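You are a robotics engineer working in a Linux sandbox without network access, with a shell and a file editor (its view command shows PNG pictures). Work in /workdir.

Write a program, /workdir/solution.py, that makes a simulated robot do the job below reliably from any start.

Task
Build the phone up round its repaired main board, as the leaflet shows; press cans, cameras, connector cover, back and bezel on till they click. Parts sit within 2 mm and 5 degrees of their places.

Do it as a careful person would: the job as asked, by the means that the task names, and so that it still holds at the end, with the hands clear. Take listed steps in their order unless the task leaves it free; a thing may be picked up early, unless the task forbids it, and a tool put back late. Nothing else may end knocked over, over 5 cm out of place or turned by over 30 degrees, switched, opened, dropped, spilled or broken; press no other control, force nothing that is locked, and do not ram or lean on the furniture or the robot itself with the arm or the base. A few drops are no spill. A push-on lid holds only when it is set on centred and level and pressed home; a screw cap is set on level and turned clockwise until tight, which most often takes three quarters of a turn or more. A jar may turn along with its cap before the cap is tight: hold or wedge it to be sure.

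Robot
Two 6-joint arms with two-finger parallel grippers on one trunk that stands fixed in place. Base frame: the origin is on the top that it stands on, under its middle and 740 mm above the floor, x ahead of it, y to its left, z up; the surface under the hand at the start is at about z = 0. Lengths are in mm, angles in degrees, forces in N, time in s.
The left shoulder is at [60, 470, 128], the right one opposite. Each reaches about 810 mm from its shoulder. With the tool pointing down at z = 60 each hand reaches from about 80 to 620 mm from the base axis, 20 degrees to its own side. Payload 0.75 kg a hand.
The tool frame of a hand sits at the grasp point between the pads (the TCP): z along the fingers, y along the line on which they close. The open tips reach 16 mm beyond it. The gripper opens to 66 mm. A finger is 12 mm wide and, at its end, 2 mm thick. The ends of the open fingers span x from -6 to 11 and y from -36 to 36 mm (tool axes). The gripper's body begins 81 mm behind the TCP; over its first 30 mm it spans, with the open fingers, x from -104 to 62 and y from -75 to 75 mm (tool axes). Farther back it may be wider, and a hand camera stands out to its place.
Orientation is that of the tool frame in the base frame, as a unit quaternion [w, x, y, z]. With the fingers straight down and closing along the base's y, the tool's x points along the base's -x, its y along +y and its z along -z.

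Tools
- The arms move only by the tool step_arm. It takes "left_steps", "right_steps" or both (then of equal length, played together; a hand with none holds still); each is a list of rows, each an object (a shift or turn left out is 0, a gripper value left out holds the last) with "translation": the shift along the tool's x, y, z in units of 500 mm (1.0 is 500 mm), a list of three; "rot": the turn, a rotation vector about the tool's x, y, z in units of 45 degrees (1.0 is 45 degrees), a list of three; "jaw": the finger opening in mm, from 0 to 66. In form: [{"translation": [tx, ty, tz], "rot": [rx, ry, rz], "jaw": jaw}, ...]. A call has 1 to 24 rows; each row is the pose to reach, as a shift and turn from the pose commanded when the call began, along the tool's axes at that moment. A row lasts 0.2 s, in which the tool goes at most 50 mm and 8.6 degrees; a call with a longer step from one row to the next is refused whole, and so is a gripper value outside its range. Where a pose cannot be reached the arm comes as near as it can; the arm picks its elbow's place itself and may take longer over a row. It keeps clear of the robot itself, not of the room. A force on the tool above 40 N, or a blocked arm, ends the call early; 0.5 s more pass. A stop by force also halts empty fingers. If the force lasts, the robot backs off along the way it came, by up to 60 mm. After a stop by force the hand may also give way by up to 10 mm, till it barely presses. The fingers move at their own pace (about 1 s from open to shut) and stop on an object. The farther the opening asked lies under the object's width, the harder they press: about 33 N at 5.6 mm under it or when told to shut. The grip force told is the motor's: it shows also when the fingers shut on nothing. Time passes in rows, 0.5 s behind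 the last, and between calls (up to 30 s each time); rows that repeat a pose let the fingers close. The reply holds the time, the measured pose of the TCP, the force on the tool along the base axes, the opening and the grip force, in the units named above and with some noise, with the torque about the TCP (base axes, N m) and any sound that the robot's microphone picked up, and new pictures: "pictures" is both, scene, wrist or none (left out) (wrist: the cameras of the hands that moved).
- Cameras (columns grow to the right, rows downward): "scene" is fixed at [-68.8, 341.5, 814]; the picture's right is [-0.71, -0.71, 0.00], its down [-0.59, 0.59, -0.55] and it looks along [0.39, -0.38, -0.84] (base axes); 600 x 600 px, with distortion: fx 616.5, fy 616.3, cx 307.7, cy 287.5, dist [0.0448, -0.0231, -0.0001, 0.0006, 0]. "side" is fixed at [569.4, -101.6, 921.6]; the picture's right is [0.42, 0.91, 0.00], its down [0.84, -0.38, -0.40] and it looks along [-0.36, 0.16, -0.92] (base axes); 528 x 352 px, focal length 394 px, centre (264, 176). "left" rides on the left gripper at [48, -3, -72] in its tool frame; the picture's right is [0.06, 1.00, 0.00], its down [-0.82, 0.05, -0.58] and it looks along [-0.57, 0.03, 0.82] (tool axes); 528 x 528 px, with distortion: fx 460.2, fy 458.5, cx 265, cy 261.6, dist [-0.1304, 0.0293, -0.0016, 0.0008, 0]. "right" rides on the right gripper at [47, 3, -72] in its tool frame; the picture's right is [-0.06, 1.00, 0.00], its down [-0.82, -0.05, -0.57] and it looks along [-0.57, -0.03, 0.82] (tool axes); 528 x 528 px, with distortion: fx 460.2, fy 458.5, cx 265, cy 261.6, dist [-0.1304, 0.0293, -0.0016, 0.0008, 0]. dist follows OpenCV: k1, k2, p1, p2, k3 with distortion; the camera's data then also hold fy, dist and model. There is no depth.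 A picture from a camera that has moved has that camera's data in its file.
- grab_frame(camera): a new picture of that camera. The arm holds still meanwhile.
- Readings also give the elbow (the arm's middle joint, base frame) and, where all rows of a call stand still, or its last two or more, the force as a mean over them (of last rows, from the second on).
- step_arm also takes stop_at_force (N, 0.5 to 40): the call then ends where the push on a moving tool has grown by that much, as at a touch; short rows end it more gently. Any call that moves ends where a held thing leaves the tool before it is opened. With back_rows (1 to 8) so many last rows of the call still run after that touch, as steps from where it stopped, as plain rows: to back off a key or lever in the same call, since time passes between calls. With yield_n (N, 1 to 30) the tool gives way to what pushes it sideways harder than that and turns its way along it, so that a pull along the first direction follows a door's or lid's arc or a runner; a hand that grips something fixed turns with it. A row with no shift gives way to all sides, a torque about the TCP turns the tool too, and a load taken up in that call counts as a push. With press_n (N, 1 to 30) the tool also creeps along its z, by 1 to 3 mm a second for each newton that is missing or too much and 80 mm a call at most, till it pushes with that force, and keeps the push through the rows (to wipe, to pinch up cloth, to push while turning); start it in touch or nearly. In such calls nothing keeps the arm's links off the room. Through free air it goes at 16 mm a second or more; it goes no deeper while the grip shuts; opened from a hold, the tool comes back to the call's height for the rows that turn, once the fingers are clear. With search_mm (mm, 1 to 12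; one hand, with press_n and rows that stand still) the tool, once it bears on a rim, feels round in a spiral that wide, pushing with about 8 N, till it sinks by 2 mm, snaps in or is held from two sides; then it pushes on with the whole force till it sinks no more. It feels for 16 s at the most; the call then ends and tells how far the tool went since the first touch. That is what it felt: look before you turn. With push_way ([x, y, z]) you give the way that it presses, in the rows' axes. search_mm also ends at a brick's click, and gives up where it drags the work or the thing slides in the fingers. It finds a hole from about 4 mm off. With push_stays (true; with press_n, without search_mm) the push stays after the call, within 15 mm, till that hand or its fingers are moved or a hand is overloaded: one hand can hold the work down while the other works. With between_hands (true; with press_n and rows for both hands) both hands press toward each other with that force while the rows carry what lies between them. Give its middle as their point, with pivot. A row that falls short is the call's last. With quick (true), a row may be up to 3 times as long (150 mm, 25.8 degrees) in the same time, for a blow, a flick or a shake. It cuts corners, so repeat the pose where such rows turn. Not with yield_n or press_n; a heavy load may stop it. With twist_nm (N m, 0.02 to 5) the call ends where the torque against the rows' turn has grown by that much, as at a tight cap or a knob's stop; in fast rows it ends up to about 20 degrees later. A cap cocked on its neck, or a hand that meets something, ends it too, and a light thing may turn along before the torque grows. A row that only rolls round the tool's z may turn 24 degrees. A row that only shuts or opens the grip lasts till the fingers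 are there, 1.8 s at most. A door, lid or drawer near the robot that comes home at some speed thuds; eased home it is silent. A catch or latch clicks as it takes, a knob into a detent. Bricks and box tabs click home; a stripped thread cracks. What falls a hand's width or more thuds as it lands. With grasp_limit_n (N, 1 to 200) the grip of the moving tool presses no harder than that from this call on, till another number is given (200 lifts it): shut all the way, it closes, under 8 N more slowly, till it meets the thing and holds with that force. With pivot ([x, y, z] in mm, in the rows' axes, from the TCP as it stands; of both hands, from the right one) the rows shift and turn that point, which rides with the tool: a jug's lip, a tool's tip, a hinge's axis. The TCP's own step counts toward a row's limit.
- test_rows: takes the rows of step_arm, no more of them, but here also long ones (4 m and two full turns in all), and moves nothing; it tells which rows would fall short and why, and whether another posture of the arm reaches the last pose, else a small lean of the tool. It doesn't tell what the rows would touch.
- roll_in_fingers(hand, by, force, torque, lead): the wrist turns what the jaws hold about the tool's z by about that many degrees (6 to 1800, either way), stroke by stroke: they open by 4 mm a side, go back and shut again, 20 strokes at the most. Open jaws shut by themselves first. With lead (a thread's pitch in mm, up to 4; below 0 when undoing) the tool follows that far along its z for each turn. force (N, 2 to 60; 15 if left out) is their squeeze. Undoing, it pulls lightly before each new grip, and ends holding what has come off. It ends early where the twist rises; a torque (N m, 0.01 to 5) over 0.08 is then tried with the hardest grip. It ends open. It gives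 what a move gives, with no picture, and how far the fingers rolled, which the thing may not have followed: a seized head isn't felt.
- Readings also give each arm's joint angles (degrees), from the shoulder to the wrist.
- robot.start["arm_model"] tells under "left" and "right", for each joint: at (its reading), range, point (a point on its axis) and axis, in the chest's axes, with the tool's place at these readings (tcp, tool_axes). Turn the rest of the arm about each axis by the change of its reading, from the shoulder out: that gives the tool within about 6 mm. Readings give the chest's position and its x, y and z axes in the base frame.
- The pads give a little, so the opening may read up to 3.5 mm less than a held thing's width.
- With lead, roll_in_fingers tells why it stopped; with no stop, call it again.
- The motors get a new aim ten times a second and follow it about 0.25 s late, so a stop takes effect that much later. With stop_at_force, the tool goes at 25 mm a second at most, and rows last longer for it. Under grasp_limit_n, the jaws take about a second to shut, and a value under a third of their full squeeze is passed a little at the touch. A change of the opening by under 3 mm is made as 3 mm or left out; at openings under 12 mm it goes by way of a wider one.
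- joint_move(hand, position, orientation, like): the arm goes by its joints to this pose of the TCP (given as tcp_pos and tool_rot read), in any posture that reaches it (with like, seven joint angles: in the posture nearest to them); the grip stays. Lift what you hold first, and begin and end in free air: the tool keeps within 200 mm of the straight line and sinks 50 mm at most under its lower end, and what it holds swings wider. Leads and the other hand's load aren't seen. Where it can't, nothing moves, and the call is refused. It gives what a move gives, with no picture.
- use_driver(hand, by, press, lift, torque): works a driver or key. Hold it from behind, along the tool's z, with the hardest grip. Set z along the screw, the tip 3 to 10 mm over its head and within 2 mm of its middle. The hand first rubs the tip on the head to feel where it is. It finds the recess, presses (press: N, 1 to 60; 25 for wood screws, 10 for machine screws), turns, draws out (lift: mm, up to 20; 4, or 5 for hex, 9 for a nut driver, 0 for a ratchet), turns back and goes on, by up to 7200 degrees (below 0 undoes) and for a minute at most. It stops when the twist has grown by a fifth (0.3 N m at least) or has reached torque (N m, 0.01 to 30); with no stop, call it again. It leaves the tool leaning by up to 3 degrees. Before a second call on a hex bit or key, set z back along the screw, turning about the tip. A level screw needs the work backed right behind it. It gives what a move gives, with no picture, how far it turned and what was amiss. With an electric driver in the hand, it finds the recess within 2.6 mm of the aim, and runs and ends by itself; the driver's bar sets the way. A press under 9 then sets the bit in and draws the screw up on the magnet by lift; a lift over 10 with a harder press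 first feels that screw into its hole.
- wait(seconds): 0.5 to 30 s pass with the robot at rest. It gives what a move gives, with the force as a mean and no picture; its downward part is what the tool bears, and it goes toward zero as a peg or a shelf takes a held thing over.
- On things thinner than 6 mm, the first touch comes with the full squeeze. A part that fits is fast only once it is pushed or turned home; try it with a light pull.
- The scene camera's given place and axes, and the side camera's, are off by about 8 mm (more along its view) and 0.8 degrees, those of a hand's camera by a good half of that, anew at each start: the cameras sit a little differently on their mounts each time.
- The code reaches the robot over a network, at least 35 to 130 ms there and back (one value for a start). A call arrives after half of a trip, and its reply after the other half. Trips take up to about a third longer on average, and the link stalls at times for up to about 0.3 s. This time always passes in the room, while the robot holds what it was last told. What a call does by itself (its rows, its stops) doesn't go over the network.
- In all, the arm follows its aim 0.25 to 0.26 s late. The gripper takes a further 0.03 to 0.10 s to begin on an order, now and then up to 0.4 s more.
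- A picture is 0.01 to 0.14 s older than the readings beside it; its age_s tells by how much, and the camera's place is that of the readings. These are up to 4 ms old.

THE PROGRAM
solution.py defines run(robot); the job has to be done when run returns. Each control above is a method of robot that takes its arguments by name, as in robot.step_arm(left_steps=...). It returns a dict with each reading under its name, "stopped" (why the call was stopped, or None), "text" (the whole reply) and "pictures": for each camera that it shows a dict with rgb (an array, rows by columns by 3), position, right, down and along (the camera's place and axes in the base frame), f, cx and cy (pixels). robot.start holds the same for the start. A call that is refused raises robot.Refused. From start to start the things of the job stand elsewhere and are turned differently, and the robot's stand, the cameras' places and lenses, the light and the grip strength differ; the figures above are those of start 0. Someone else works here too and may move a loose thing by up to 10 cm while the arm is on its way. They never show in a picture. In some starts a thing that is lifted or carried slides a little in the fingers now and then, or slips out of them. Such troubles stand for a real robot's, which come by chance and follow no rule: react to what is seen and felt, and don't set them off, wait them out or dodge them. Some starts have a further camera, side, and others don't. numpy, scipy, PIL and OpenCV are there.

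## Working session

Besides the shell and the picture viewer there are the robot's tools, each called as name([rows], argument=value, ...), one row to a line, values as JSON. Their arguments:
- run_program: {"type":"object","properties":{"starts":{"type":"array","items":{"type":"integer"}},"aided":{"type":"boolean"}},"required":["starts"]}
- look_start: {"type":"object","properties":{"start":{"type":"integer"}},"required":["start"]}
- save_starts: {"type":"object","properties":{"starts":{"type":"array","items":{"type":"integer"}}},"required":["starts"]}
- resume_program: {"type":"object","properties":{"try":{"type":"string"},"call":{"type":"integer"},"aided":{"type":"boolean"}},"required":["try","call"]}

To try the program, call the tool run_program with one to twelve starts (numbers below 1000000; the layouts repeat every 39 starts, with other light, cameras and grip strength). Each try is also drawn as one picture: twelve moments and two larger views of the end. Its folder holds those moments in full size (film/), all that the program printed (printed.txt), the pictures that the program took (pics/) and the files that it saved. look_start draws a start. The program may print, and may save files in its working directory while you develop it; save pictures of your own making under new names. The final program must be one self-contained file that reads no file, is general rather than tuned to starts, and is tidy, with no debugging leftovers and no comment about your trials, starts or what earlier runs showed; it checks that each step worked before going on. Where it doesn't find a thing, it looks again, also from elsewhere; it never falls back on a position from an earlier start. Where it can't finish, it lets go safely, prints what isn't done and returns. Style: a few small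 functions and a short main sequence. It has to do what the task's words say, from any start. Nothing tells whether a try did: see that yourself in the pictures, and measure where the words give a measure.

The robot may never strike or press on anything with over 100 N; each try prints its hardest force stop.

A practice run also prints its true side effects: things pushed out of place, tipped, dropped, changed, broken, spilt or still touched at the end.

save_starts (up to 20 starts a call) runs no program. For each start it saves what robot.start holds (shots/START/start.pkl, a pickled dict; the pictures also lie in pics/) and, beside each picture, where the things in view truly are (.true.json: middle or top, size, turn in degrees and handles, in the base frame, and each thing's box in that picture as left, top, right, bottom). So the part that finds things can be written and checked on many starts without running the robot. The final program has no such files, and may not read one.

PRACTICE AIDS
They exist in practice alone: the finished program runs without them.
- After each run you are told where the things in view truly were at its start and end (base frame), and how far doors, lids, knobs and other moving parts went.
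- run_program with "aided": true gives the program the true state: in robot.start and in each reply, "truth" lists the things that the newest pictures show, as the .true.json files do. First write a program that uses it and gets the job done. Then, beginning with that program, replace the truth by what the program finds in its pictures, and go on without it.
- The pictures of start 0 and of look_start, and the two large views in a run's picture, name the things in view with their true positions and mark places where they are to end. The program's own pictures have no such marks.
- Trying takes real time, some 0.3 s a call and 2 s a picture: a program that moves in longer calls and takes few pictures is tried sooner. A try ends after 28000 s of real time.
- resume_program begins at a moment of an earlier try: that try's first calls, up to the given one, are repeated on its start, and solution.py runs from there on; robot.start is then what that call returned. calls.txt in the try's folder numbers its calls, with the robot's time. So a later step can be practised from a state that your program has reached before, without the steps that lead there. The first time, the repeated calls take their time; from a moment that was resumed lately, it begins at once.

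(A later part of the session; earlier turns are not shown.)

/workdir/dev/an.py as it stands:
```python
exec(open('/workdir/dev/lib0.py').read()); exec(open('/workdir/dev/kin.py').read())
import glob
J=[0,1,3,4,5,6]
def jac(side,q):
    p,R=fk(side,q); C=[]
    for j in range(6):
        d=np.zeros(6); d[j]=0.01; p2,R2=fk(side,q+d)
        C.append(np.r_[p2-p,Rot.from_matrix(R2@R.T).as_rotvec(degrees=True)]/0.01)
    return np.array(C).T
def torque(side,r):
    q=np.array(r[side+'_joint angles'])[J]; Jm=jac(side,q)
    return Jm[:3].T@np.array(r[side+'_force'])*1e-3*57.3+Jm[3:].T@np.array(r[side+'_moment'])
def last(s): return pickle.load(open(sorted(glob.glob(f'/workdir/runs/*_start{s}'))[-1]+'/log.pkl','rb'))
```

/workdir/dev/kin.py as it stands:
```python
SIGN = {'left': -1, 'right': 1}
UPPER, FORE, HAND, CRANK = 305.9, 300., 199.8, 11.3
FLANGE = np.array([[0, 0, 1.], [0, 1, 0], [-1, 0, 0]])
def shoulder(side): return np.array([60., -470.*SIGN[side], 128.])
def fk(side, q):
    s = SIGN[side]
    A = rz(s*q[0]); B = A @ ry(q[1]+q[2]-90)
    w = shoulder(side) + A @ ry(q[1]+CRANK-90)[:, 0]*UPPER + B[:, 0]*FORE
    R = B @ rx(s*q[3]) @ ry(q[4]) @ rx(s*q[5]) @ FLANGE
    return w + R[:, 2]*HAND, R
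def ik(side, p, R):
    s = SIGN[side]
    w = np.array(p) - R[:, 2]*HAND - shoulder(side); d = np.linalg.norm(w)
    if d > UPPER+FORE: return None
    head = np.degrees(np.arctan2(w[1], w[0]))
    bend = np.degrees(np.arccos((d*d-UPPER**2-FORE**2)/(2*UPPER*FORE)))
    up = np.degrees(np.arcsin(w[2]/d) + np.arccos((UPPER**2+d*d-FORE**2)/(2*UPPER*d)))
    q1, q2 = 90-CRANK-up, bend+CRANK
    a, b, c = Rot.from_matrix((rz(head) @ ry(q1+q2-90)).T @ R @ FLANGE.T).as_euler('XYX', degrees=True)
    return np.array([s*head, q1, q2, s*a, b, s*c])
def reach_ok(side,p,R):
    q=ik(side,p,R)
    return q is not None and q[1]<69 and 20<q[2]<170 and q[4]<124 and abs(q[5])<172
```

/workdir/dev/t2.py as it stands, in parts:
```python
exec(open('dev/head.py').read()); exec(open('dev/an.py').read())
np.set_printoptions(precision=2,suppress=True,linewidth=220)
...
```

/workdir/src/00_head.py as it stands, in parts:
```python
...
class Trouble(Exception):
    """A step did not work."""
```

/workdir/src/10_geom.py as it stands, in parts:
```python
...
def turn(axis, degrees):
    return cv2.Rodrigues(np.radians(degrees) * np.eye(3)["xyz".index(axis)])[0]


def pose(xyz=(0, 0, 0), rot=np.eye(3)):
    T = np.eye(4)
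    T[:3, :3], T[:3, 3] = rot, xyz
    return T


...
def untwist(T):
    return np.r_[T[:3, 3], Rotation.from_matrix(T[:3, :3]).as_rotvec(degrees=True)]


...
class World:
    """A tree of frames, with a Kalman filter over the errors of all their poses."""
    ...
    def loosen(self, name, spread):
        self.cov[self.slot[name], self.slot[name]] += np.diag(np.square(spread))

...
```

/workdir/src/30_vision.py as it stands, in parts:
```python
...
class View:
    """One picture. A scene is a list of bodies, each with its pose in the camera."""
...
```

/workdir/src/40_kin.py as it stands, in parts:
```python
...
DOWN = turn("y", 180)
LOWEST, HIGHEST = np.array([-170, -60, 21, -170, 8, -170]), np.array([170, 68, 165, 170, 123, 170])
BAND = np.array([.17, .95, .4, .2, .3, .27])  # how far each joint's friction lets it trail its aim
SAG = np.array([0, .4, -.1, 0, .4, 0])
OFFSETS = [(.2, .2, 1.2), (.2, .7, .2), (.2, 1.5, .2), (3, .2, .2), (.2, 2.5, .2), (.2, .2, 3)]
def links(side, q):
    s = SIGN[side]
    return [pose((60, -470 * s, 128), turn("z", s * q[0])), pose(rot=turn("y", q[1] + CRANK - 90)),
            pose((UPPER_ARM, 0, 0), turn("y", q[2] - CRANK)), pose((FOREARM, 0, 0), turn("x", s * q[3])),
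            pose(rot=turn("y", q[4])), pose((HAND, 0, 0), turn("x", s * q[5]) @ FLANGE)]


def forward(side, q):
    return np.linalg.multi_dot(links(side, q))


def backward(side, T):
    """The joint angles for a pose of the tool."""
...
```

```bash
cd /workdir; cat > src/50_arm.py <<'E'
# A finger's outline near its tip, from the middle of the tip's edge: far side, tip, near side.
FINGER = np.array([[(-5.9, .2, -2.4), (-24.5, 5.4, -53)], [(3.4, 0, 0), (-3.4, -.1, 0)],
                   [(9.6, 12.25, -23.85), (5.3, 2.5, -1.9)]])
FINGER_HULL = np.array([(-5.6, -.6, .6), (5.5, -.6, .6), (5.5, 2.2, .6), (-30, 6, -64), (15.5, 23, -48),
                        (-30, 70, -64), (15.5, 70, -48)])
TIPS = pose((3, 0, 17.3))


class Arm:
    """Moves the fingertips to true poses, by a model of the arm that the pictures keep correcting."""

    def __init__(self, robot, world, side):
        self.robot, self.world, self.side = robot, world, side
        self.joints = [f"{side} joint {k}" for k in range(6)]
        self.tool, self.tips, self.camera = f"{side} tool", f"{side} tips", f"{side} camera"
        world.put(side, None, np.eye(4), (2, 2, 2, .3, .3, .3))
        for joint, parent, offset in zip(self.joints, [side] + self.joints, OFFSETS):
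            world.put(joint, parent, np.eye(4), (1, 1, 1, *offset))
        self.q = None
        self.take(robot.start)
        self.aim, self.jaw = self.q.copy(), min(self.opening, WIDE)
        mount = inv(forward(side, self.q)) @ View(robot.start["pictures"][side]).given
        world.put(self.camera, self.tool, mount, (3.5, 3.5, 3.5, .4, .4, .4))
        world.put(self.tips, self.tool, TIPS, (1, .3, 1.5, .1, .2, .1))

    def take(self, reply):
        """Note a reply's readings."""
        turned = Rotation.from_quat(reply[self.side + "_tool_rot"], scalar_first=True).as_matrix()
        q = backward(self.side, pose(reply[self.side + "_tcp_pos"], turned))
        moved = np.zeros(6) if self.q is None else np.abs(q - self.q)
        for joint, link, offset, way in zip(self.joints, links(self.side, q), OFFSETS, moved):
            self.world.nominal[joint] = link
            self.world.loosen(joint, np.r_[0, 0, 0, np.greater(offset, .2) * .008 * way ** .5])
        self.world.put(self.tool, self.joints[-1], np.eye(4), (.1, .1, .1, .05, .05, .05))
        self.q, self.reply, self.opening = q, reply, reply[self.side + "_opening"]
        self.force = np.array(reply[self.side + "_force"])

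    def reached(self, q):
        """Where the tips truly are at these joint readings."""
        T = self.world.at(self.side)
        for joint, link in zip(self.joints, links(self.side, q)):
            T = T @ link @ self.world.error[joint]
        return T @ self.world.at(self.tips, self.joints[-1])

    def angles(self, goal):
        """The joint readings at which the tips truly have this pose, or None if it is out of reach."""
        q = plain = backward(self.side, goal @ inv(TIPS))
        for _ in range(4):
            q = q + plain - backward(self.side, self.reached(q) @ inv(TIPS))
        good = (q > LOWEST).all() and (q < HIGHEST).all() and norm((self.reached(q) - goal)[:3, 3]) < .3
        return q if good else None

    def play(self, path, **options):
        """Aim the joints at each set of angles in turn, a row for each."""
        while len(path):
            back = inv(forward(self.side, self.aim - SAG))
            steps = [untwist(back @ forward(self.side, q - SAG)) for q in path[:20]]
            rows = [{"translation": list(v[:3] / 500), "rot": list(v[3:] / 45), "jaw": float(self.jaw)} for v in steps]
            self.aim, path = path[:20][-1], path[20:]
            self.take(self.robot.step_arm(**{self.side + "_steps": rows}, **options))
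            if self.reply["stopped"]:
                self.aim = self.q + SAG
                break

    def line(self, start, end, pace):
        """Joint angles from start to end, in rows of at most pace mm."""
        way = np.linspace(start, end, 9)
        steps = np.array([untwist(inv(forward(self.side, a)) @ forward(self.side, b)) for a, b in zip(way, way[1:])])
        rows = 8 * max(norm(steps[:, :3], axis=1).max() / pace, norm(steps[:, 3:], axis=1).max() / 7.5)
        return list(np.linspace(start, end, int(rows) + 2)[1:])

    def go(self, *goals, pace=40, **options):
        """Move the tips through these poses; they come to rest within about a millimetre of the last."""
        stops = [self.angles(goal) for goal in goals]
        if any(q is None for q in stops):
            raise Trouble(f"the {self.side} hand cannot reach there")
        path, start, end = [self.aim], self.q, stops[-1]
        for q in stops:
            way, start = q - start, q
            path += self.line(path[-1], q + BAND * np.clip(way / .15, -1, 1), pace)
        self.play(path[1:] + [path[-1]] * 2 + [end], **options)
        if not self.reply["stopped"]:
            self.aim = end + .7 * (self.q - end) * (np.abs(way) > 1)

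    def settle(self, goal, tolerance=.2, tries=14):
        """Ease the tips on to a point close by: the big joints creep when aimed just within their friction."""
        here = self.reached(self.q)[:3, 3]
        lever = np.stack([self.reached(self.q + e)[:3, 3] - here for e in np.eye(6)[:3]], 1)
        rest, level = self.aim + np.r_[solve(lever, goal - here), 0, 0, 0], np.zeros(3)
        for _ in range(tries):
            miss = goal - self.world.at(self.tips)[:3, 3]
            if norm(miss) < tolerance:
                return True
            error = solve(lever, miss) * norm(lever, axis=0)
            level = np.where(level * error > 0, np.abs(level) + .12, .65) * np.sign(error)
            level *= np.abs(error) > tolerance / 2
            self.play([rest + np.r_[level, 0, 0, 0] * BAND] * int(np.clip(2 + 8 * norm(miss), 3, 7)) + [rest])
        return False


E
sed -i 's/^SIGN = /WIDE = 66.\nSIGN = /' src/40_kin.py
cat > dev/log.py <<'E'


import pickle, time, os
LOG=[]
def dump(): pickle.dump(LOG, open('log.pkl','wb'))
E
cat > dev/e7.py <<'E'
def run(robot):
    world=World(); rng=np.random.default_rng(0)
    side='left'
    A=Arm(robot,world,side)
    play=A.play
    def logged(path,**kw):
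        play(path,**kw); LOG.append(dict(k='play',path=np.array(path),q=A.q,p=world.at(A.tips)[:3,3],t=A.reply['clock'],F=A.force))
    A.play=logged
    for c,R in (((300,150,70),turn('z',-90)),((360,-20,80),turn('z',-90)@turn('y',-15)),((300,20,80),turn('z',0)@turn('y',-10))):
        A.go(pose(np.add(c,(0,0,60)),R@DOWN))
        for k in range(5):
            g=np.array(c)+rng.normal(0,10,3)*[1,1,.2]
            A.go(pose(g+(0,0,15),R@DOWN)); A.go(pose(g,R@DOWN),pace=10); LOG.append(dict(k='go',g=g)); ok=A.settle(g); LOG.append(dict(k='done',ok=ok))
            g=g+rng.normal(0,.4,3); LOG.append(dict(k='small',g=g)); ok=A.settle(g); LOG.append(dict(k='done',ok=ok))
            g=g+(0,0,-3); LOG.append(dict(k='down',g=g)); ok=A.settle(g); LOG.append(dict(k='done',ok=ok))
            A.play([A.aim]*10); LOG.append(dict(k='drift',d=world.at(A.tips)[:3,3]-g))
    dump()
E
cat src/*.py dev/log.py dev/e7.py > solution.py
```

```text
(no output)
```

run_program(starts=[3])

```text
start 3: the program ran to its end; ended at 1324 s after 633 calls; force stops 3, the hardest at 40 N; side effects: none; picture: runs/014_start3/film.png
truly, at the start (base frame, mm): repaired main board middle [154.0, 217.0, 16.0], turned -116.0 degrees; phone earpiece middle [225.0, 89.0, 15.0], turned -116.0 degrees; coin motor middle [119.0, 145.0, 15.0], turned -116.0 degrees; loudspeaker box middle [313.0, 144.0, 16.0], turned -116.0 degrees; small charging board middle [282.0, 81.0, 15.0], turned -116.0 degrees; flat phone battery middle [246.0, -191.0, 15.0], turned -106.0 degrees; charging coil plate middle [322.0, -214.0, 13.0], turned -106.0 degrees; sim card carrier middle [407.0, -226.0, 15.0], turned -106.0 degrees; large shield can middle [217.0, 197.0, 14.0], turned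 -116.0 degrees; small shield can middle [197.0, 157.0, 14.0], turned -116.0 degrees; connector cover middle [176.0, 114.0, 14.0], turned -116.0 degrees; large camera middle [266.0, 173.0, 15.0], turned -116.0 degrees; small camera middle [246.0, 132.0, 15.0], turned -116.0 degrees; teal phone back middle [267.0, -296.0, 14.0], turned -106.0 degrees; camera bezel middle [392.0, -296.0, 14.0], turned -106.0 degrees; open phone frame middle [308.0, -50.0, 27.0], turned -90.0 degrees
truly, at the end (base frame, mm): repaired main board middle [154.0, 217.0, 16.0], turned -116.0 degrees; phone earpiece middle [225.0, 89.0, 15.0], turned -116.0 degrees; coin motor middle [119.0, 145.0, 15.0], turned -116.0 degrees; loudspeaker box middle [313.0, 144.0, 16.0], turned -116.0 degrees; small charging board middle [282.0, 81.0, 15.0], turned -116.0 degrees; flat phone battery middle [246.0, -191.0, 15.0], turned -106.0 degrees; charging coil plate middle [322.0, -214.0, 13.0], turned -106.0 degrees; sim card carrier middle [407.0, -226.0, 15.0], turned -106.0 degrees; large shield can middle [217.0, 197.0, 14.0], turned -116.0 degrees; small shield can middle [197.0, 157.0, 14.0], turned -116.0 degrees; connector cover middle [176.0, 114.0, 14.0], turned -116.0 degrees; large camera middle [266.0, 173.0, 15.0], turned -116.0 degrees; small camera middle [246.0, 132.0, 15.0], turned -116.0 degrees; teal phone back middle [267.0, -296.0, 14.0], turned -106.0 degrees; camera bezel middle [392.0, -296.0, 14.0], turned -106.0 degrees; open phone frame middle [308.0, -50.0, 27.0], turned -90.0 degrees
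```

```bash
cd /workdir; cat > dev/t.py <<'E'
exec(open('dev/an.py').read())
import sys
L=last(int(sys.argv[1])); p=None
for l in L:
    if l['k'] in('go','small','down'): g=l['g']; line=l['k']+' '+str(np.round((p-g)*10).astype(int).tolist()).replace(' ',''); on=1
    elif l['k']=='play':
        p=l['p']
        if globals().get('on'): line+=' '+str(np.round((p-g)*10).astype(int).tolist()).replace(' ','')
    elif l['k']=='done': print(line,l['ok']); on=0
    else: print('   drift',l['d'].round(2))
E
python3 dev/t.py 3
```

```text
go [-4,-7,1] [-3,-7,4] [-1,-10,2] [0,-10,2] [10,-3,2] [5,2,2] [-8,10,-7] [-3,-3,12] [7,-4,7] [7,-2,-4] [7,-1,-2] [4,2,-5] [-6,0,-3] [7,-10,15] [7,-8,6] False
small [6,-5,5] [6,-5,2] [5,-5,2] [2,-1,2] [-1,1,2] [1,-2,2] [-2,3,2] [-1,3,3] [2,-2,4] [-3,3,-4] [1,0,-1] True
down [1,0,29] [-1,-2,17] [2,-4,8] [-6,5,-18] [-1,9,-13] [-2,-3,-7] [-2,-2,-5] [-3,0,-4] [0,1,3] [-3,2,4] [8,3,3] [6,4,2] [-7,-8,0] [-3,-6,-3] [-3,-3,-4] False
   drift [-0.46 -0.07 -0.61]
go [-7,-6,20] [-4,0,16] [0,-2,17] [1,-1,-2] [0,0,-1] True
small [5,3,-1] [5,2,1] [0,3,3] [5,-7,8] [4,-6,7] [1,-1,5] [0,-2,4] [-4,7,-11] [4,-11,8] [2,-10,8] [-3,-2,3] [3,-3,10] [2,-4,7] [1,-4,3] [1,-2,7] False
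down [1,-2,37] [4,-9,8] [6,-6,8] [-3,2,1] [8,-2,3] [9,-10,3] [4,-12,3] [12,-10,4] [10,-6,6] [-8,-6,1] [-4,-6,2] [-4,-6,3] [-5,-1,4] [1,-3,10] [0,-4,-3] False
   drift [ 0.21 -0.47 -0.  ]
go [4,-6,25] [1,-2,14] [4,0,12] [0,-3,4] [-2,0,1] [1,3,-7] [2,-4,-2] [3,4,-2] [4,0,1] [2,4,0] [2,1,1] [2,0,2] [-1,4,1] [1,1,1] True
small [4,3,2] [-3,9,2] [-1,3,5] [1,0,6] [5,-1,2] [0,4,-7] [-5,3,-2] [5,1,-1] [1,-1,-1] True
down [1,-1,29] [2,3,27] [-3,-3,21] [2,-1,10] [6,-4,7] [-1,6,-3] [-2,2,0] [-2,1,-1] True
   drift [ 0.02 -0.12  0.25]
go [12,-11,34] [-8,13,15] [-7,6,15] [3,1,13] [2,-7,-1] [6,-11,0] [-1,2,-13] [2,-1,-9] [-4,-2,-6] [-7,4,-1] [-1,3,6] [9,-3,6] [8,-3,-5] [-2,2,-3] [6,-8,10] False
small [1,-5,9] [-3,9,4] [-3,-5,3] [-15,12,-6] [-12,15,-7] [-1,2,-23] [-12,20,-35] [-19,10,-26] [-4,9,-15] [7,-13,4] [-1,-1,-13] [-5,0,5] [-7,1,5] [-10,4,5] [0,-1,3] False
down [0,-1,33] [-5,3,2] [-2,0,-2] [1,-3,-6] [0,2,-12] [1,2,-10] [-1,8,-5] [2,4,-2] [5,-1,-3] [3,1,-3] [0,2,-2] [-2,1,0] [3,7,-2] [0,2,-6] [-1,-5,-1] False
   drift [-0.   -0.41 -0.07]
go [-3,4,8] [10,-6,23] [3,1,4] [-1,-1,-1] True
small [3,0,-2] [3,1,3] [2,-7,3] [4,-8,4] [3,-5,5] [4,-6,4] [1,4,7] [8,0,8] [7,-1,6] [3,2,3] [0,-3,-7] [0,2,-11] [0,2,-7] [6,-2,-1] [6,-3,2] False
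down [6,-3,32] [-3,-1,5] [8,-5,8] [8,-6,-4] [3,-5,-3] [4,-5,-1] [0,4,-16] [-1,-1,-4] [0,0,-2] True
   drift [ 0.22 -0.28  0.01]
go [255,294,-84] [88,137,-57] [76,124,-55] [-17,30,-41] [-22,20,-36] [-20,24,-41] [-11,10,-6] [3,20,-4] [4,15,-5] [-11,23,-5] [-6,18,1] [-11,18,1] [-19,17,3] [-18,16,1] [-17,17,2] False
small [-19,16,1] [-11,10,11] [12,6,15] [-2,15,13] [7,-1,34] [-3,5,0] [-5,15,-6] [-5,9,-7] [-1,7,5] [-4,1,-5] [-5,4,4] [6,2,6] [5,8,7] [-3,0,3] [-4,23,-18] False
down [-4,23,12] [8,-11,56] [7,-8,54] [4,-10,54] [6,-18,46] [8,-13,58] [8,-12,23] [-1,-8,4] [-1,-6,9] [14,-1,24] [11,-3,11] [0,-2,12] [10,-6,30] [2,-5,17] [4,5,14] False
   drift [ 0.24 -0.48  2.46]
go [3,12,83] [12,-3,54] [4,3,33] [10,-19,23] [10,-15,27] [0,-4,5] [2,-8,18] [4,-8,26] [0,-3,10] [0,-1,7] [4,-4,18] [12,-8,-5] [9,-13,-1] [7,-4,4] [0,-13,10] False
small [-6,-8,4] [6,-6,10] [8,-3,5] [-2,1,-5] [13,1,12] [3,13,5] [4,6,13] [10,-4,13] [7,3,5] [3,-3,-9] [2,0,1] [-2,4,8] [3,-1,15] [0,1,2] [5,-6,-2] False
down [5,-6,28] [-7,3,11] [7,4,25] [5,7,15] [3,8,15] [2,3,6] [1,2,4] [3,0,-11] [1,-1,-11] [4,-3,-6] [1,8,-21] [-1,0,-9] [0,9,-8] [-13,1,-7] [-10,1,-7] False
   drift [-0.78 -0.04 -1.06]
go [-48,-71,18] [-49,-20,-10] [-46,-4,-5] [-42,-8,-13] [-43,-6,-12] [-43,-7,-13] [-37,2,-14] [-35,0,-14] [-28,-5,-22] [-37,5,-25] [-34,6,-25] [-33,7,-23] [-27,1,-22] [-14,5,2] [-11,4,5] False
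small [-9,-2,-3] [-9,-1,-5] [-6,-2,-2] [-8,-4,-10] [-12,6,-14] [-14,11,-11] [-8,6,-12] [-7,10,-10] [-7,1,-13] [-7,4,-7] [-6,3,-7] [-6,-2,-8] [-3,1,-8] [-7,7,-4] [-9,9,-2] False
down [-9,9,28] [1,3,29] [5,-2,28] [-8,-10,18] [-12,7,-1] [-5,2,-2] [5,-2,1] [6,0,0] [-1,-7,-4] [0,2,-4] [2,2,-3] [3,6,-1] [9,4,-2] [-3,-1,-4] [5,-3,-3] False
   drift [ 0.14 -0.52 -0.6 ]
go [-48,-40,7] [-43,-43,6] [-42,-46,2] [-39,-46,-3] [-45,-25,2] [-44,-25,4] [-34,-24,7] [-43,-27,6] [-32,-19,9] [-30,-28,5] [-30,-28,3] [-37,-12,8] [-36,-11,11] [-32,-17,12] [-24,-17,11] False
small [-20,-17,8] [-17,-18,3] [-15,-21,0] [-24,-17,1] [-21,-17,1] [-25,-7,6] [-21,-11,7] [-17,-16,4] [-14,-18,0] [-19,-15,-1] [-18,-9,6] [-17,-14,7] [-16,-11,7] [-14,-16,2] [-18,-17,1] False
down [-18,-17,31] [-17,-19,27] [-17,-6,30] [-15,-15,27] [-16,-10,26] [-15,-6,27] [-9,-6,27] [-6,-13,25] [-12,-24,14] [-11,-11,17] [-14,-11,14] [-9,-8,13] [-11,-6,12] [-6,-7,12] [-11,-10,12] False
   drift [-0.9  -0.77  1.24]
go [56,10,58] [-6,24,12] [-1,1,50] [-9,7,49] [0,0,52] [0,3,52] [5,-3,46] [-24,9,28] [-9,7,34] [-1,6,34] [0,11,22] [0,-5,17] [-5,13,-38] [3,10,-12] [4,-6,10] False
small [1,-1,12] [2,9,11] [2,9,11] [2,4,11] [-2,11,11] [-1,6,16] [-1,-2,36] [-2,-2,26] [-5,9,23] [-7,3,24] [4,2,29] [-11,-8,27] [-8,-4,0] [3,-3,-22] [-9,14,-34] False
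down [-9,14,-4] [-3,-6,38] [0,-1,40] [-5,-6,39] [-3,-3,16] [2,4,28] [-1,-2,30] [9,0,30] [-4,4,21] [2,12,24] [1,-3,34] [0,0,33] [18,-2,23] [-1,7,-24] [6,-4,13] False
   drift [ 0.49 -0.54  2.12]
go [6,-12,14] [-6,6,-15] [3,-1,5] [0,-1,4] [2,2,7] [3,-1,7] [-1,7,-8] [-1,-9,15] [-2,3,-2] [5,-2,8] [0,1,4] [-1,-5,7] [-5,-2,-10] [1,-12,-8] [4,-11,-2] False
small [6,-12,-1] [4,-7,-1] [-5,2,-14] [4,2,7] [1,2,5] [-1,-8,8] [-7,4,2] [-5,8,1] [8,2,-6] [-1,10,-3] [5,-8,16] [-12,1,7] [-7,0,10] [-3,0,10] [2,-6,6] False
down [2,-6,36] [-1,10,17] [-4,13,17] [-6,0,14] [-9,15,9] [0,13,-3] [-6,16,-5] [-5,5,-5] [-7,11,-19] [-3,4,-11] [2,-2,23] [-5,13,2] [2,8,1] [-6,10,-14] [-7,9,-15] False
   drift [-0.86  1.11 -1.83]
go [3,-6,26] [0,-8,19] [-5,6,0] [1,-2,15] [-7,0,-17] [-3,-4,-8] [5,2,-6] [6,-2,-4] [3,-2,-2] [-3,4,-11] [-1,1,4] [2,-8,19] [-3,2,-3] [4,-9,1] [-2,3,4] False
small [7,3,1] [1,3,2] [1,-4,7] [5,-3,3] [3,-8,5] [3,-8,6] [-1,1,2] [5,-9,5] [5,-8,5] [-7,-1,-12] [1,1,-4] [-7,-5,11] [-2,-7,14] [2,-6,7] [0,-1,8] False
down [0,-1,38] [3,-8,20] [-4,-2,-15] [1,-6,-18] [-2,2,-18] [8,-10,-1] [0,-10,-1] [8,-1,4] [5,1,-9] [3,3,-6] [3,-8,14] [0,-2,6] [3,-1,1] [0,-9,2] [2,2,-4] False
   drift [ 0.32  0.05 -0.2 ]
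go [1,2,1] [0,-7,3] [4,-4,-4] [-5,7,-8] [-4,7,-4] [-2,-4,3] [-1,-2,-4] [-3,4,-13] [-2,1,-5] [3,3,-1] [-1,-4,15] [-6,9,-15] [-3,-4,4] [-8,7,3] [-1,0,11] False
small [4,2,7] [2,-9,11] [-4,3,-12] [-2,-4,-4] [4,-5,-7] [3,-3,-11] [-3,-2,-16] [-7,5,-14] [7,-11,9] [7,-7,8] [-10,-2,-15] [-1,-1,5] [-3,-1,-1] [-2,-2,-1] [1,-1,-1] False
down [1,-1,29] [-1,-9,19] [-2,1,12] [3,-3,-16] [-9,1,-22] [-1,-1,-7] [4,3,-11] [-3,-1,-19] [-1,-1,-6] [-2,-3,4] [-5,7,-11] [-7,-3,0] [-4,-5,3] [-3,-1,-8] [9,0,-7] False
   drift [ 0.9  -0.12 -0.38]
go [-9,12,-18] [6,-17,12] [7,-17,15] [7,-16,21] [3,-1,11] [-3,3,8] [5,-6,12] [6,-7,10] [4,3,10] [0,-1,14] [1,-1,15] [0,-3,16] [-3,2,8] [1,6,14] [3,4,15] False
small [5,6,19] [5,-4,23] [-2,3,11] [0,-16,35] [2,-14,31] [2,-4,17] [-3,-9,17] [-1,-5,-13] [-1,-4,-9] [1,-1,-6] [1,0,-2] [6,-14,12] [7,-12,16] [7,-9,16] [8,-10,17] False
down [8,-10,47] [-1,1,49] [1,-12,49] [-1,-1,23] [2,-2,10] [-9,5,-7] [-8,9,-4] [-5,6,-2] [-7,2,-24] [-2,-2,-21] [3,1,-19] [-4,13,-20] [-3,4,-6] [0,-4,5] [-1,1,2] False
   drift [-0.26  0.1   0.6 ]
go [1,5,54] [-10,-8,16] [-11,-10,11] [-1,-7,-3] [-3,-9,-1] [2,-13,5] [3,-9,6] [4,-14,3] [-5,-4,-7] [0,-5,5] [-1,2,-4] [5,-14,17] [3,-7,13] [-5,1,-7] [5,-20,26] False
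small [0,-17,19] [-12,5,-12] [-8,0,-8] [-10,0,-7] [-6,1,-4] [-2,-5,-4] [0,6,-4] [-2,6,-8] [-9,-2,-2] [-7,1,-1] [-6,-1,-2] [-11,1,-10] [-12,2,-5] [-6,-1,-4] [3,2,-5] False
down [3,2,25] [-9,-2,-8] [-9,1,-16] [-6,1,-8] [1,-8,12] [-12,16,-19] [-8,6,-20] [2,-1,-9] [-9,6,-21] [-2,-12,13] [-4,5,-11] [-2,-1,1] [-3,-5,-1] [-2,-2,-11] [-5,-4,-10] False
   drift [-0.8  -0.34 -0.7 ]
```

```bash
cd /workdir; grep -i -m3 "stop" runs/014_start3/calls.txt | cut -c1-250; python3 - <<'E'
exec(open('dev/an.py').read())
np.set_printoptions(precision=2,suppress=True,linewidth=200)
L=[l for l in last(3) if l['k']=='play']
for k in list(range(3,22))+list(range(len(L)-22,len(L)-2)):
    l,p=L[k],L[k-1]
    f=lambda v:' '.join('%4d'%round(x*100) for x in v)
    print(len(l['path']),'push',f((l['path'][0]-p['q'])),'| dq',f(l['q']-p['q']),'|',np.round((l['p']-p['p'])*10).astype(int),l['F'])
E
```

```text
8 push  -37  -69   40   10   -7  -52 | dq   -1   -1   -5    0    6   -1 | [1 0 3] [ 1.5 -2.8  0.3]
8 push  -38   -6   49   10  -12  -51 | dq   -3   -9   18    9  -33   -7 | [ 1 -3 -2] [ 0.3  0.6 -2.6]
8 push  -37  -58   36    2   21  -44 | dq   -1    1   -2    0    0   -1 | [1 0 0] [ 2.3 -4.7  0. ]
8 push  -37  -71   42    2   20  -43 | dq  -17    1   -1    0    0  -17 | [10  7  0] [ 4.2 -7.1  1.8]
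8 push    8  -83   48    2   20  -26 | dq   -1   -4    6    2    9   -1 | [-4  5  0] [ 2.7 -2.5  0.7]
7 push   11   68   46    0   10  -24 | dq   13   -2   21   -9    5    0 | [-13   8  -9] [-2.5  3.6 -2.9]
8 push  -15   81  -51    9    6  -24 | dq    0    0  -39   10   26   12 | [  5 -12  19] [-4.3  5.6 -3.3]
8 push  -26   93  -16   -2  -21  -36 | dq   -4   18  -16  -12    0  -16 | [10 -2 -5] [-0.6 -0.6 -1.5]
8 push    0   86   56   10  -20  -21 | dq   -2    5   15    0  -20   15 | [  0   2 -11] [ 2.2 -1.5 -1.1]
8 push    4  -77   46   10    0  -35 | dq   -1   -3    0    0    3   -1 | [0 1 2] [ 2.  -3.3 -0.3]
8 push    7  -85   51   10   -3  -34 | dq    1   -5   14    0   -9  -15 | [-3  3 -3] [-0.3  0.1 -2.9]
8 push    8  -92   42   10    6  -19 | dq   11    5  -11    4   29   26 | [-11  -2   2] [-3.1  4.2 -4.2]
8 push  -32  -12  -14    7  -23  -45 | dq   -4   -9  -25   -6   -1  -18 | [ 13 -10  18] [ 2.  -4.   0.4]
8 push  -17   59   63   12  -22  -27 | dq   -2    4   13    0  -17   15 | [ 0  2 -9] [-1.2  1.5 -3.1]
8 push   -2  -71   64   12   -6  -42 | dq    0    2    3    0   -5  -16 | [ 0  0 -3] [ 5.6 -9.8  2.1]
8 push    0  -85   66   12    0  -26 | dq    1   -9   14   -2  -16    2 | [-1  1  0] [ 6.  -9.3  1.4]
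8 push    1  -87   57   14   15  -28 | dq    0    0    1    2   11   -1 | [-3  3  0] [ 1.9 -4.2  1. ]
5 push  -14   -2   61   12    4  -27 | dq    1    1   -1    2   12    0 | [-3  2  0] [ 0.2 -1.1 -1.3]
4 push  -15   59   -4   10   -8  -27 | dq    1   -9   13   -4  -27    3 | [ 2 -2  0] [-1.6  1.3 -1.9]
8 push    7  -28  -20  -18   16   15 | dq   20    1  -11  -24    6   37 | [-6 -8  6] [ 2.2 -1.5  0.8]
8 push  -24   32  -14    6   11  -22 | dq   -2    2   -6   -4   13  -14 | [2 3 1] [-2.8  7.2 -2. ]
8 push  -24   92  -13   10   -2   -8 | dq   -2   -2    6    4  -14   -2 | [ 1 -2 -1] [-1.6  3.2 -1.7]
7 push  -24   32  -24    5   12   -6 | dq    0    0   15   10   -9   11 | [-5  2 -8] [ 3.2 -9.5  3. ]
8 push  -27  -29  -44   -5   22  -17 | dq    1   -5   -1    0    6   -1 | [-1  1  5] [ 1.2 -2.   0.2]
8 push  -29  100  -47   -5   15  -17 | dq   -5   10  -18    1    8   -7 | [ 6 -3  1] [-1.   0.7 -1.3]
8 push  -26  -34  -33   -6    8  -10 | dq  -14   -7   14    5  -19  -13 | [ 9  4 -1] [ 3.4 -8.7  2.8]
8 push   24  130  -21  -11   27    2 | dq   21   57  -31  -12   34   12 | [-12  -4 -33] [-2.3  6.5 -0.7]
8 push  -19  -50    5    2   -7  -10 | dq   -9   -6   24   15  -27  -21 | [ 1  3 -8] [ 0.3  0.6 -2.1]
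8 push  -13  -56  -24  -13   20   11 | dq    4    3  -19  -15   24   16 | [2 0 8] [ 3.8 -6.8  3.1]
8 push  -19  -70  -10    2   -4   -5 | dq   -3   -7  -26   -1    7   -6 | [ 7 -9 20] [ 5.2 -7.5  3.4]
8 push  -17   83   83    2  -11    1 | dq    4    8   46   -2    9    8 | [-13  24 -31] [-1.   3.4 -0.1]
8 push  -23   87  -15    4  -21   -6 | dq   -4    6   -7    9  -20   -5 | [  4 -10  -1] [-4.2  8.3 -3.5]
8 push  -21  -53  -12   -4   -1   -2 | dq   -2   -6  -10  -13  -15    2 | [10 -8 11] [ 4.2 -9.1  3.7]
8 push   13  -59   54    9   14   -3 | dq    6   -6   33    6  -11   -4 | [-11   7 -12] [-1.3  4.  -1. ]
8 push  -15  -64  -30    3   25    0 | dq    1    4  -72    0   44   15 | [  7 -18  34] [ 2.8 -6.8  4.2]
8 push  -19   78   94    3  -18  -15 | dq   -4    5   38   -3   -8  -11 | [ -2  17 -24] [-5.9 13.2 -4.2]
8 push  -16  -50    4    6  -11   -4 | dq   -1   -1  -23    6   12   -6 | [ 2 -6 12] [-2.7  6.9 -1.9]
5 push  -17   74   53    1  -23    2 | dq   -6   -5   10   19  -23    2 | [ 0 -4 -2] [-1.9  5.6 -2.3]
7 push  -13  -45   68  -19    0   -1 | dq    5    6   11  -17   -9   12 | [  0   2 -10] [ 1.3 -0.5 -0.5]
```

```bash
cd /workdir; grep -n -i -m3 "force" runs/014_start3/calls.txt | cut -c1-250; sed -n 3p runs/014_start3/calls.txt | cut -c1-200; cat > dev/e8.py <<'E'
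def run(robot):
    world=World(); side='left'
    B=Arm(robot,world,'right'); B.go(pose((250,-380,200),DOWN))
    A=Arm(robot,world,side)
    A.go(pose((300,120,130),turn('z',-60)@DOWN)); A.go(pose((300,120,70),turn('z',-60)@DOWN))
    robot.wait(seconds=25); A.play([A.aim])
    r=A.aim.copy(); e=np.eye(6); d=e[0]*.03
    def rec(tag): LOG.append(dict(tag=tag,q=A.q,p=world.at(A.tips)[:3,3],t=A.reply['clock'],F=np.array(A.reply.get('left_mean force',A.force))))
    rec('0')
    def pat(tag,f,n=6):
        for k in range(n): A.play(f(e[1]*.5*(-1)**k)); rec(tag)
    pat('dither',lambda p:[r+d,r,r+d,r,r,r])
    pat('plain',lambda p:[r+p]*3+[r]*3)
    pat('pl+dith',lambda p:[r+p]*3+[r,r+d,r,r+d,r,r+d,r,r,r])
    pat('ramp',lambda p:[r+p*x for x in (.25,.5,.75,1,1,.75,.5,.25,0,0,0)])
    pat('slow',lambda p:[r+p*x for x in np.r_[.125:1.01:.125,.875:-.01:-.125,0,0]])
    pat('over',lambda p:[r+p]*3+[r-p*.5]+[r]*3)
    pat('spin',lambda p:[r+p]*3+[r+e[5]*1.5]+[r]*3)
    for k in range(6): A.play([r+e[1]*.5*(-1)**k]*3+[r]*3,quick=True); rec('quick')
    for k in range(6):
        for q in (r+e[1]*.5*(-1)**k,r):
            T=forward(side,q-SAG); A.take(robot.joint_move(hand=side,position=list(T[:3,3]),orientation=list(Rotation.from_matrix(T[:3,:3]).as_quat(scalar_first=True)))); rec('jm')
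    print(A.reply['text'])
    dump()
E
cat src/*.py dev/log.py dev/e8.py > solution.py
```

```text
3 7.1 s step_arm
```

run_program(starts=[1])

```text
start 1: the program ran to its end; ended at 158 s after 65 calls; force stops 0; side effects: none; picture: runs/015_start1/film.png
truly, at the start (base frame, mm): repaired main board middle [245.0, 223.0, 16.0], turned -103.0 degrees; phone earpiece middle [344.0, 116.0, 15.0], turned -103.0 degrees; coin motor middle [227.0, 145.0, 15.0], turned -103.0 degrees; loudspeaker box middle [416.0, 190.0, 16.0], turned -103.0 degrees; small charging board middle [401.0, 121.0, 15.0], turned -103.0 degrees; flat phone battery middle [242.0, -165.0, 15.0], turned -102.0 degrees; charging coil plate middle [320.0, -182.0, 13.0], turned -102.0 degrees; sim card carrier middle [406.0, -188.0, 15.0], turned -102.0 degrees; large shield can middle [310.0, 218.0, 14.0], turned -103.0 degrees; small shield can middle [300.0, 174.0, 14.0], turned -103.0 degrees; connector cover middle [290.0, 128.0, 14.0], turned -103.0 degrees; large camera middle [364.0, 206.0, 15.0], turned -103.0 degrees; small camera middle [354.0, 163.0, 15.0], turned -103.0 degrees; teal phone back middle [271.0, -269.0, 14.0], turned -102.0 degrees; camera bezel middle [396.0, -259.0, 14.0], turned -102.0 degrees; open phone frame middle [308.0, 0.0, 27.0], turned -90.0 degrees
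truly, at the end (base frame, mm): repaired main board middle [245.0, 223.0, 16.0], turned -103.0 degrees; phone earpiece middle [344.0, 116.0, 15.0], turned -103.0 degrees; coin motor middle [227.0, 145.0, 15.0], turned -103.0 degrees; loudspeaker box middle [416.0, 190.0, 16.0], turned -103.0 degrees; small charging board middle [401.0, 121.0, 15.0], turned -103.0 degrees; flat phone battery middle [242.0, -165.0, 15.0], turned -102.0 degrees; charging coil plate middle [320.0, -182.0, 13.0], turned -102.0 degrees; sim card carrier middle [406.0, -188.0, 15.0], turned -102.0 degrees; large shield can middle [310.0, 218.0, 14.0], turned -103.0 degrees; small shield can middle [300.0, 174.0, 14.0], turned -103.0 degrees; connector cover middle [290.0, 128.0, 14.0], turned -103.0 degrees; large camera middle [364.0, 206.0, 15.0], turned -103.0 degrees; small camera middle [354.0, 163.0, 15.0], turned -103.0 degrees; teal phone back middle [271.0, -269.0, 14.0], turned -102.0 degrees; camera bezel middle [396.0, -259.0, 14.0], turned -102.0 degrees; small parts board middle [320.0, 170.0, 7.0], turned -103.0 degrees
clock: 157.8
left_tcp_pos: [300.0, 119.8, 82.9]
left_tool_rot: [-0.003, 0.499, 0.867, 0.002]
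left_force: [-0.8, 0.0, 0.0]
left_moment: [-0.25, -0.08, -0.02]
left_opening: 66.1
left_gripper_force: 0.0
left_joint angles: [55.6, 17.8, 0.0, 94.3, -0.1, 68.4, -4.3]
left_elbow: [144.1, 348.0, 396.0]
right_tcp_pos: [252.1, -382.9, 219.9]
right_tool_rot: [0.003, -0.003, 1.0, 0.006]
right_force: [-0.2, -0.7, 0.1]
right_moment: [-0.04, -0.01, -0.03]
right_opening: 66.1
right_gripper_force: 0.2
right_joint angles: [23.9, -28.6, 0.0, 118.6, 0.5, 89.4, 23.6]
right_elbow: [-22.9, -506.9, 420.1]
chest position: [-0.1, -0.0, 128.2]
chest axes: [[1.0, 0.0, 0.0], [0.0, 1.0, 0.0], [0.0, 0.0, 1.0]]
```

```bash
cd /workdir; python3 - <<'E'
exec(open('dev/an.py').read())
L=last(1); f=lambda v,s:' '.join('%3d'%round(x*s) for x in v)
for p,l in zip(L,L[1:]): print(l['tag'].ljust(7),'%.1f'%(l['t']-p['t']),f(l['q']-L[0]['q'],100),'|',f(l['p']-p['p'],10),'|',f(l['F'],10))
E
```

```text
dither  1.8   1   1  -3   0   2   1 |   0  -1   1 | -39  63 -20
dither  1.7   1   3 -11   0   8   1 |   1  -2   2 |  -7  23   3
dither  1.8   0  -4  -2   6  -9  -2 |   0  -2   1 | -42  62 -13
dither  1.8   0  -2  -7   6  -6  -2 |   1  -1   1 | -17  26  -5
dither  1.7   1   0 -12   6  -3  -1 |   0  -2   1 | -20  32  -1
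dither  1.8   2   2 -15   6  -2   0 |   0  -1   0 | -17  22  -3
plain   1.7   6   3 -17  -5   4   8 |   0   1   0 | -39  59 -22
plain   1.8  12   1 -14 -27 -13  27 |   6  -2   0 |  31 -38  23
plain   1.7  16   2 -17 -11  -5  36 |  -9  -4   1 | -48  81 -26
plain   1.8  10   8 -26 -21 -23  23 |  14  -4   0 |  34 -44  33
plain   1.7  16   2 -13 -11 -10  35 | -14   5  -2 | -19  29   4
plain   1.8  17   8 -27 -27  -7  27 |   8  -3   2 |  16 -21  18
pl+dith 3.0  15  11 -26 -11  -5  25 |  -4  -1  -2 |   6 -20  14
pl+dith 2.9  20  13 -24 -16 -20  41 |   1  -4  -3 |  47 -62  25
pl+dith 3.0  23  12 -12 -22 -15  21 |  -5   7  -5 |  -6  12   0
pl+dith 2.9  15   6  -8 -16 -30   1 |   5   0   2 |  26 -23   6
pl+dith 3.0  17   5 -10  -5  -5   9 |  -9   3   2 | -31  37 -20
pl+dith 2.9  18   3  -1 -27 -28  18 |   8   1  -3 |  28 -44  21
ramp    2.8  16   6  -3 -27 -29  16 |   2   0  -1 | -16  34 -14
ramp    2.8  21  10 -12 -33  -9  23 |  -3   1   1 | -20  45 -14
ramp    2.7  14  11 -17   0   6  14 |  -7  -1   2 | -25  24  -4
ramp    2.8  15   2  -7 -16 -26  11 |   8  -3   2 |  56 -71  31
ramp    2.7  18   7 -12  -5  -5  20 |  -8   1  -1 | -40  53 -18
ramp    2.8  18  15 -22 -27 -18  28 |  12  -4  -1 | -12  16  -9
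slow    4.1  16  21 -35 -28  13  26 |  -1   6   1 | -42  67 -22
slow    4.2  15  12 -25 -16 -18  21 |   1  -8   2 |  24 -50  25
slow    4.1  13  18 -25 -16   2  19 |  -3   8  -4 |  21 -28  18
slow    4.2  14  20 -30 -11 -10  17 |   2  -7   1 |  28 -49  26
slow    4.2  13  23 -31 -11  13  17 |  -4   8  -2 |  17 -31  13
slow    4.1  13  14 -21 -11 -14  17 |   2  -5   2 |  22 -38  22
over    2.0  15  18 -25 -22  -8  23 |   2   1  -1 | -24  29 -10
over    1.9  15  16 -29 -16   7  21 |  -3   2   3 | -50  85 -25
over    2.0  15  25 -39 -11  -6  34 |   4 -10  -1 |  24 -28  12
over    2.0  16  15 -24 -11 -11  36 |  -4   4   0 |  -8   8  -3
over    1.9  15  15 -22 -16 -23  26 |   4  -1  -1 |   4  10  -2
over    2.0  12  25 -38  -5   3  20 |  -3   0   0 | -16  22 -11
spin    1.9  13  20 -30 -16   5  60 |   0   6   0 | -18  33 -20
spin    2.0  16  14 -22  -5 -29   8 |  -1 -11   0 |  25 -46  24
spin    1.9  16  15 -27   6  -3  30 |  -7   3   2 | -22  22 -20
spin    2.0  18  23 -39  -5   6  20 |   3  -1   0 |  16 -16  14
spin    2.0  18  14 -23 -27 -17  44 |   7   4  -1 |  58 -76  34
spin    1.9  20  15 -23 -16   3  57 |  -9   3  -1 | -24  37 -22
quick   1.8  24  18 -25 -33  -3  26 |   5  -1  -1 |  -8   5  -1
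quick   1.7  11  16 -24 -16 -23   7 |   7  -4   1 |   9 -17   6
quick   1.8   8  22 -34   0  12  14 |  -8   4   0 |  -9  -1   4
quick   1.7   7  16 -24 -16   3   3 |   5   5   0 |  23 -19  11
quick   1.8  15  16 -22 -16   1  21 |  -5  -3  -1 |   4  -2  11
quick   1.8  16  17 -25 -16   3  22 |   0  -1   1 |  17 -27  12
jm      0.7  11  37   8 -12 -14  16 |  -7  13 -31 |  32 -26  69
jm      0.8  12  43   4 -12   9  22 |  -4   6  -3 | -28  41   9
jm      0.7  13  35  15 -12 -19  17 |   2  -5   1 |  63 -89  33
jm      0.8  11  30  30 -17 -40  18 |   2   2  -4 |  46 -68  40
jm      0.8  16  39  27 -23 -30  25 |  -3   1  -5 |  14  -8  47
jm      0.7  19  40  27 -28 -17  30 |  -3   4  -1 | -23  16  -3
jm      0.8  14  36  33  -6 -28  16 |  -2  -4   0 |  51 -78  14
jm      0.8  15  39  31 -17 -24  22 |   2   2  -1 |  10 -10  25
jm      0.8  14  44  33 -12 -21  18 |  -2   2  -5 | -38  39  20
jm      0.7  16  39  43 -28 -31  32 |   2   3  -1 |  14 -23  27
jm      0.8  10  38  44  -1 -31  16 |  -5  -2   0 |  23 -18   3
jm      0.7  13  44  38 -17 -36  25 |   5  -2  -1 |  -8   0   0
```

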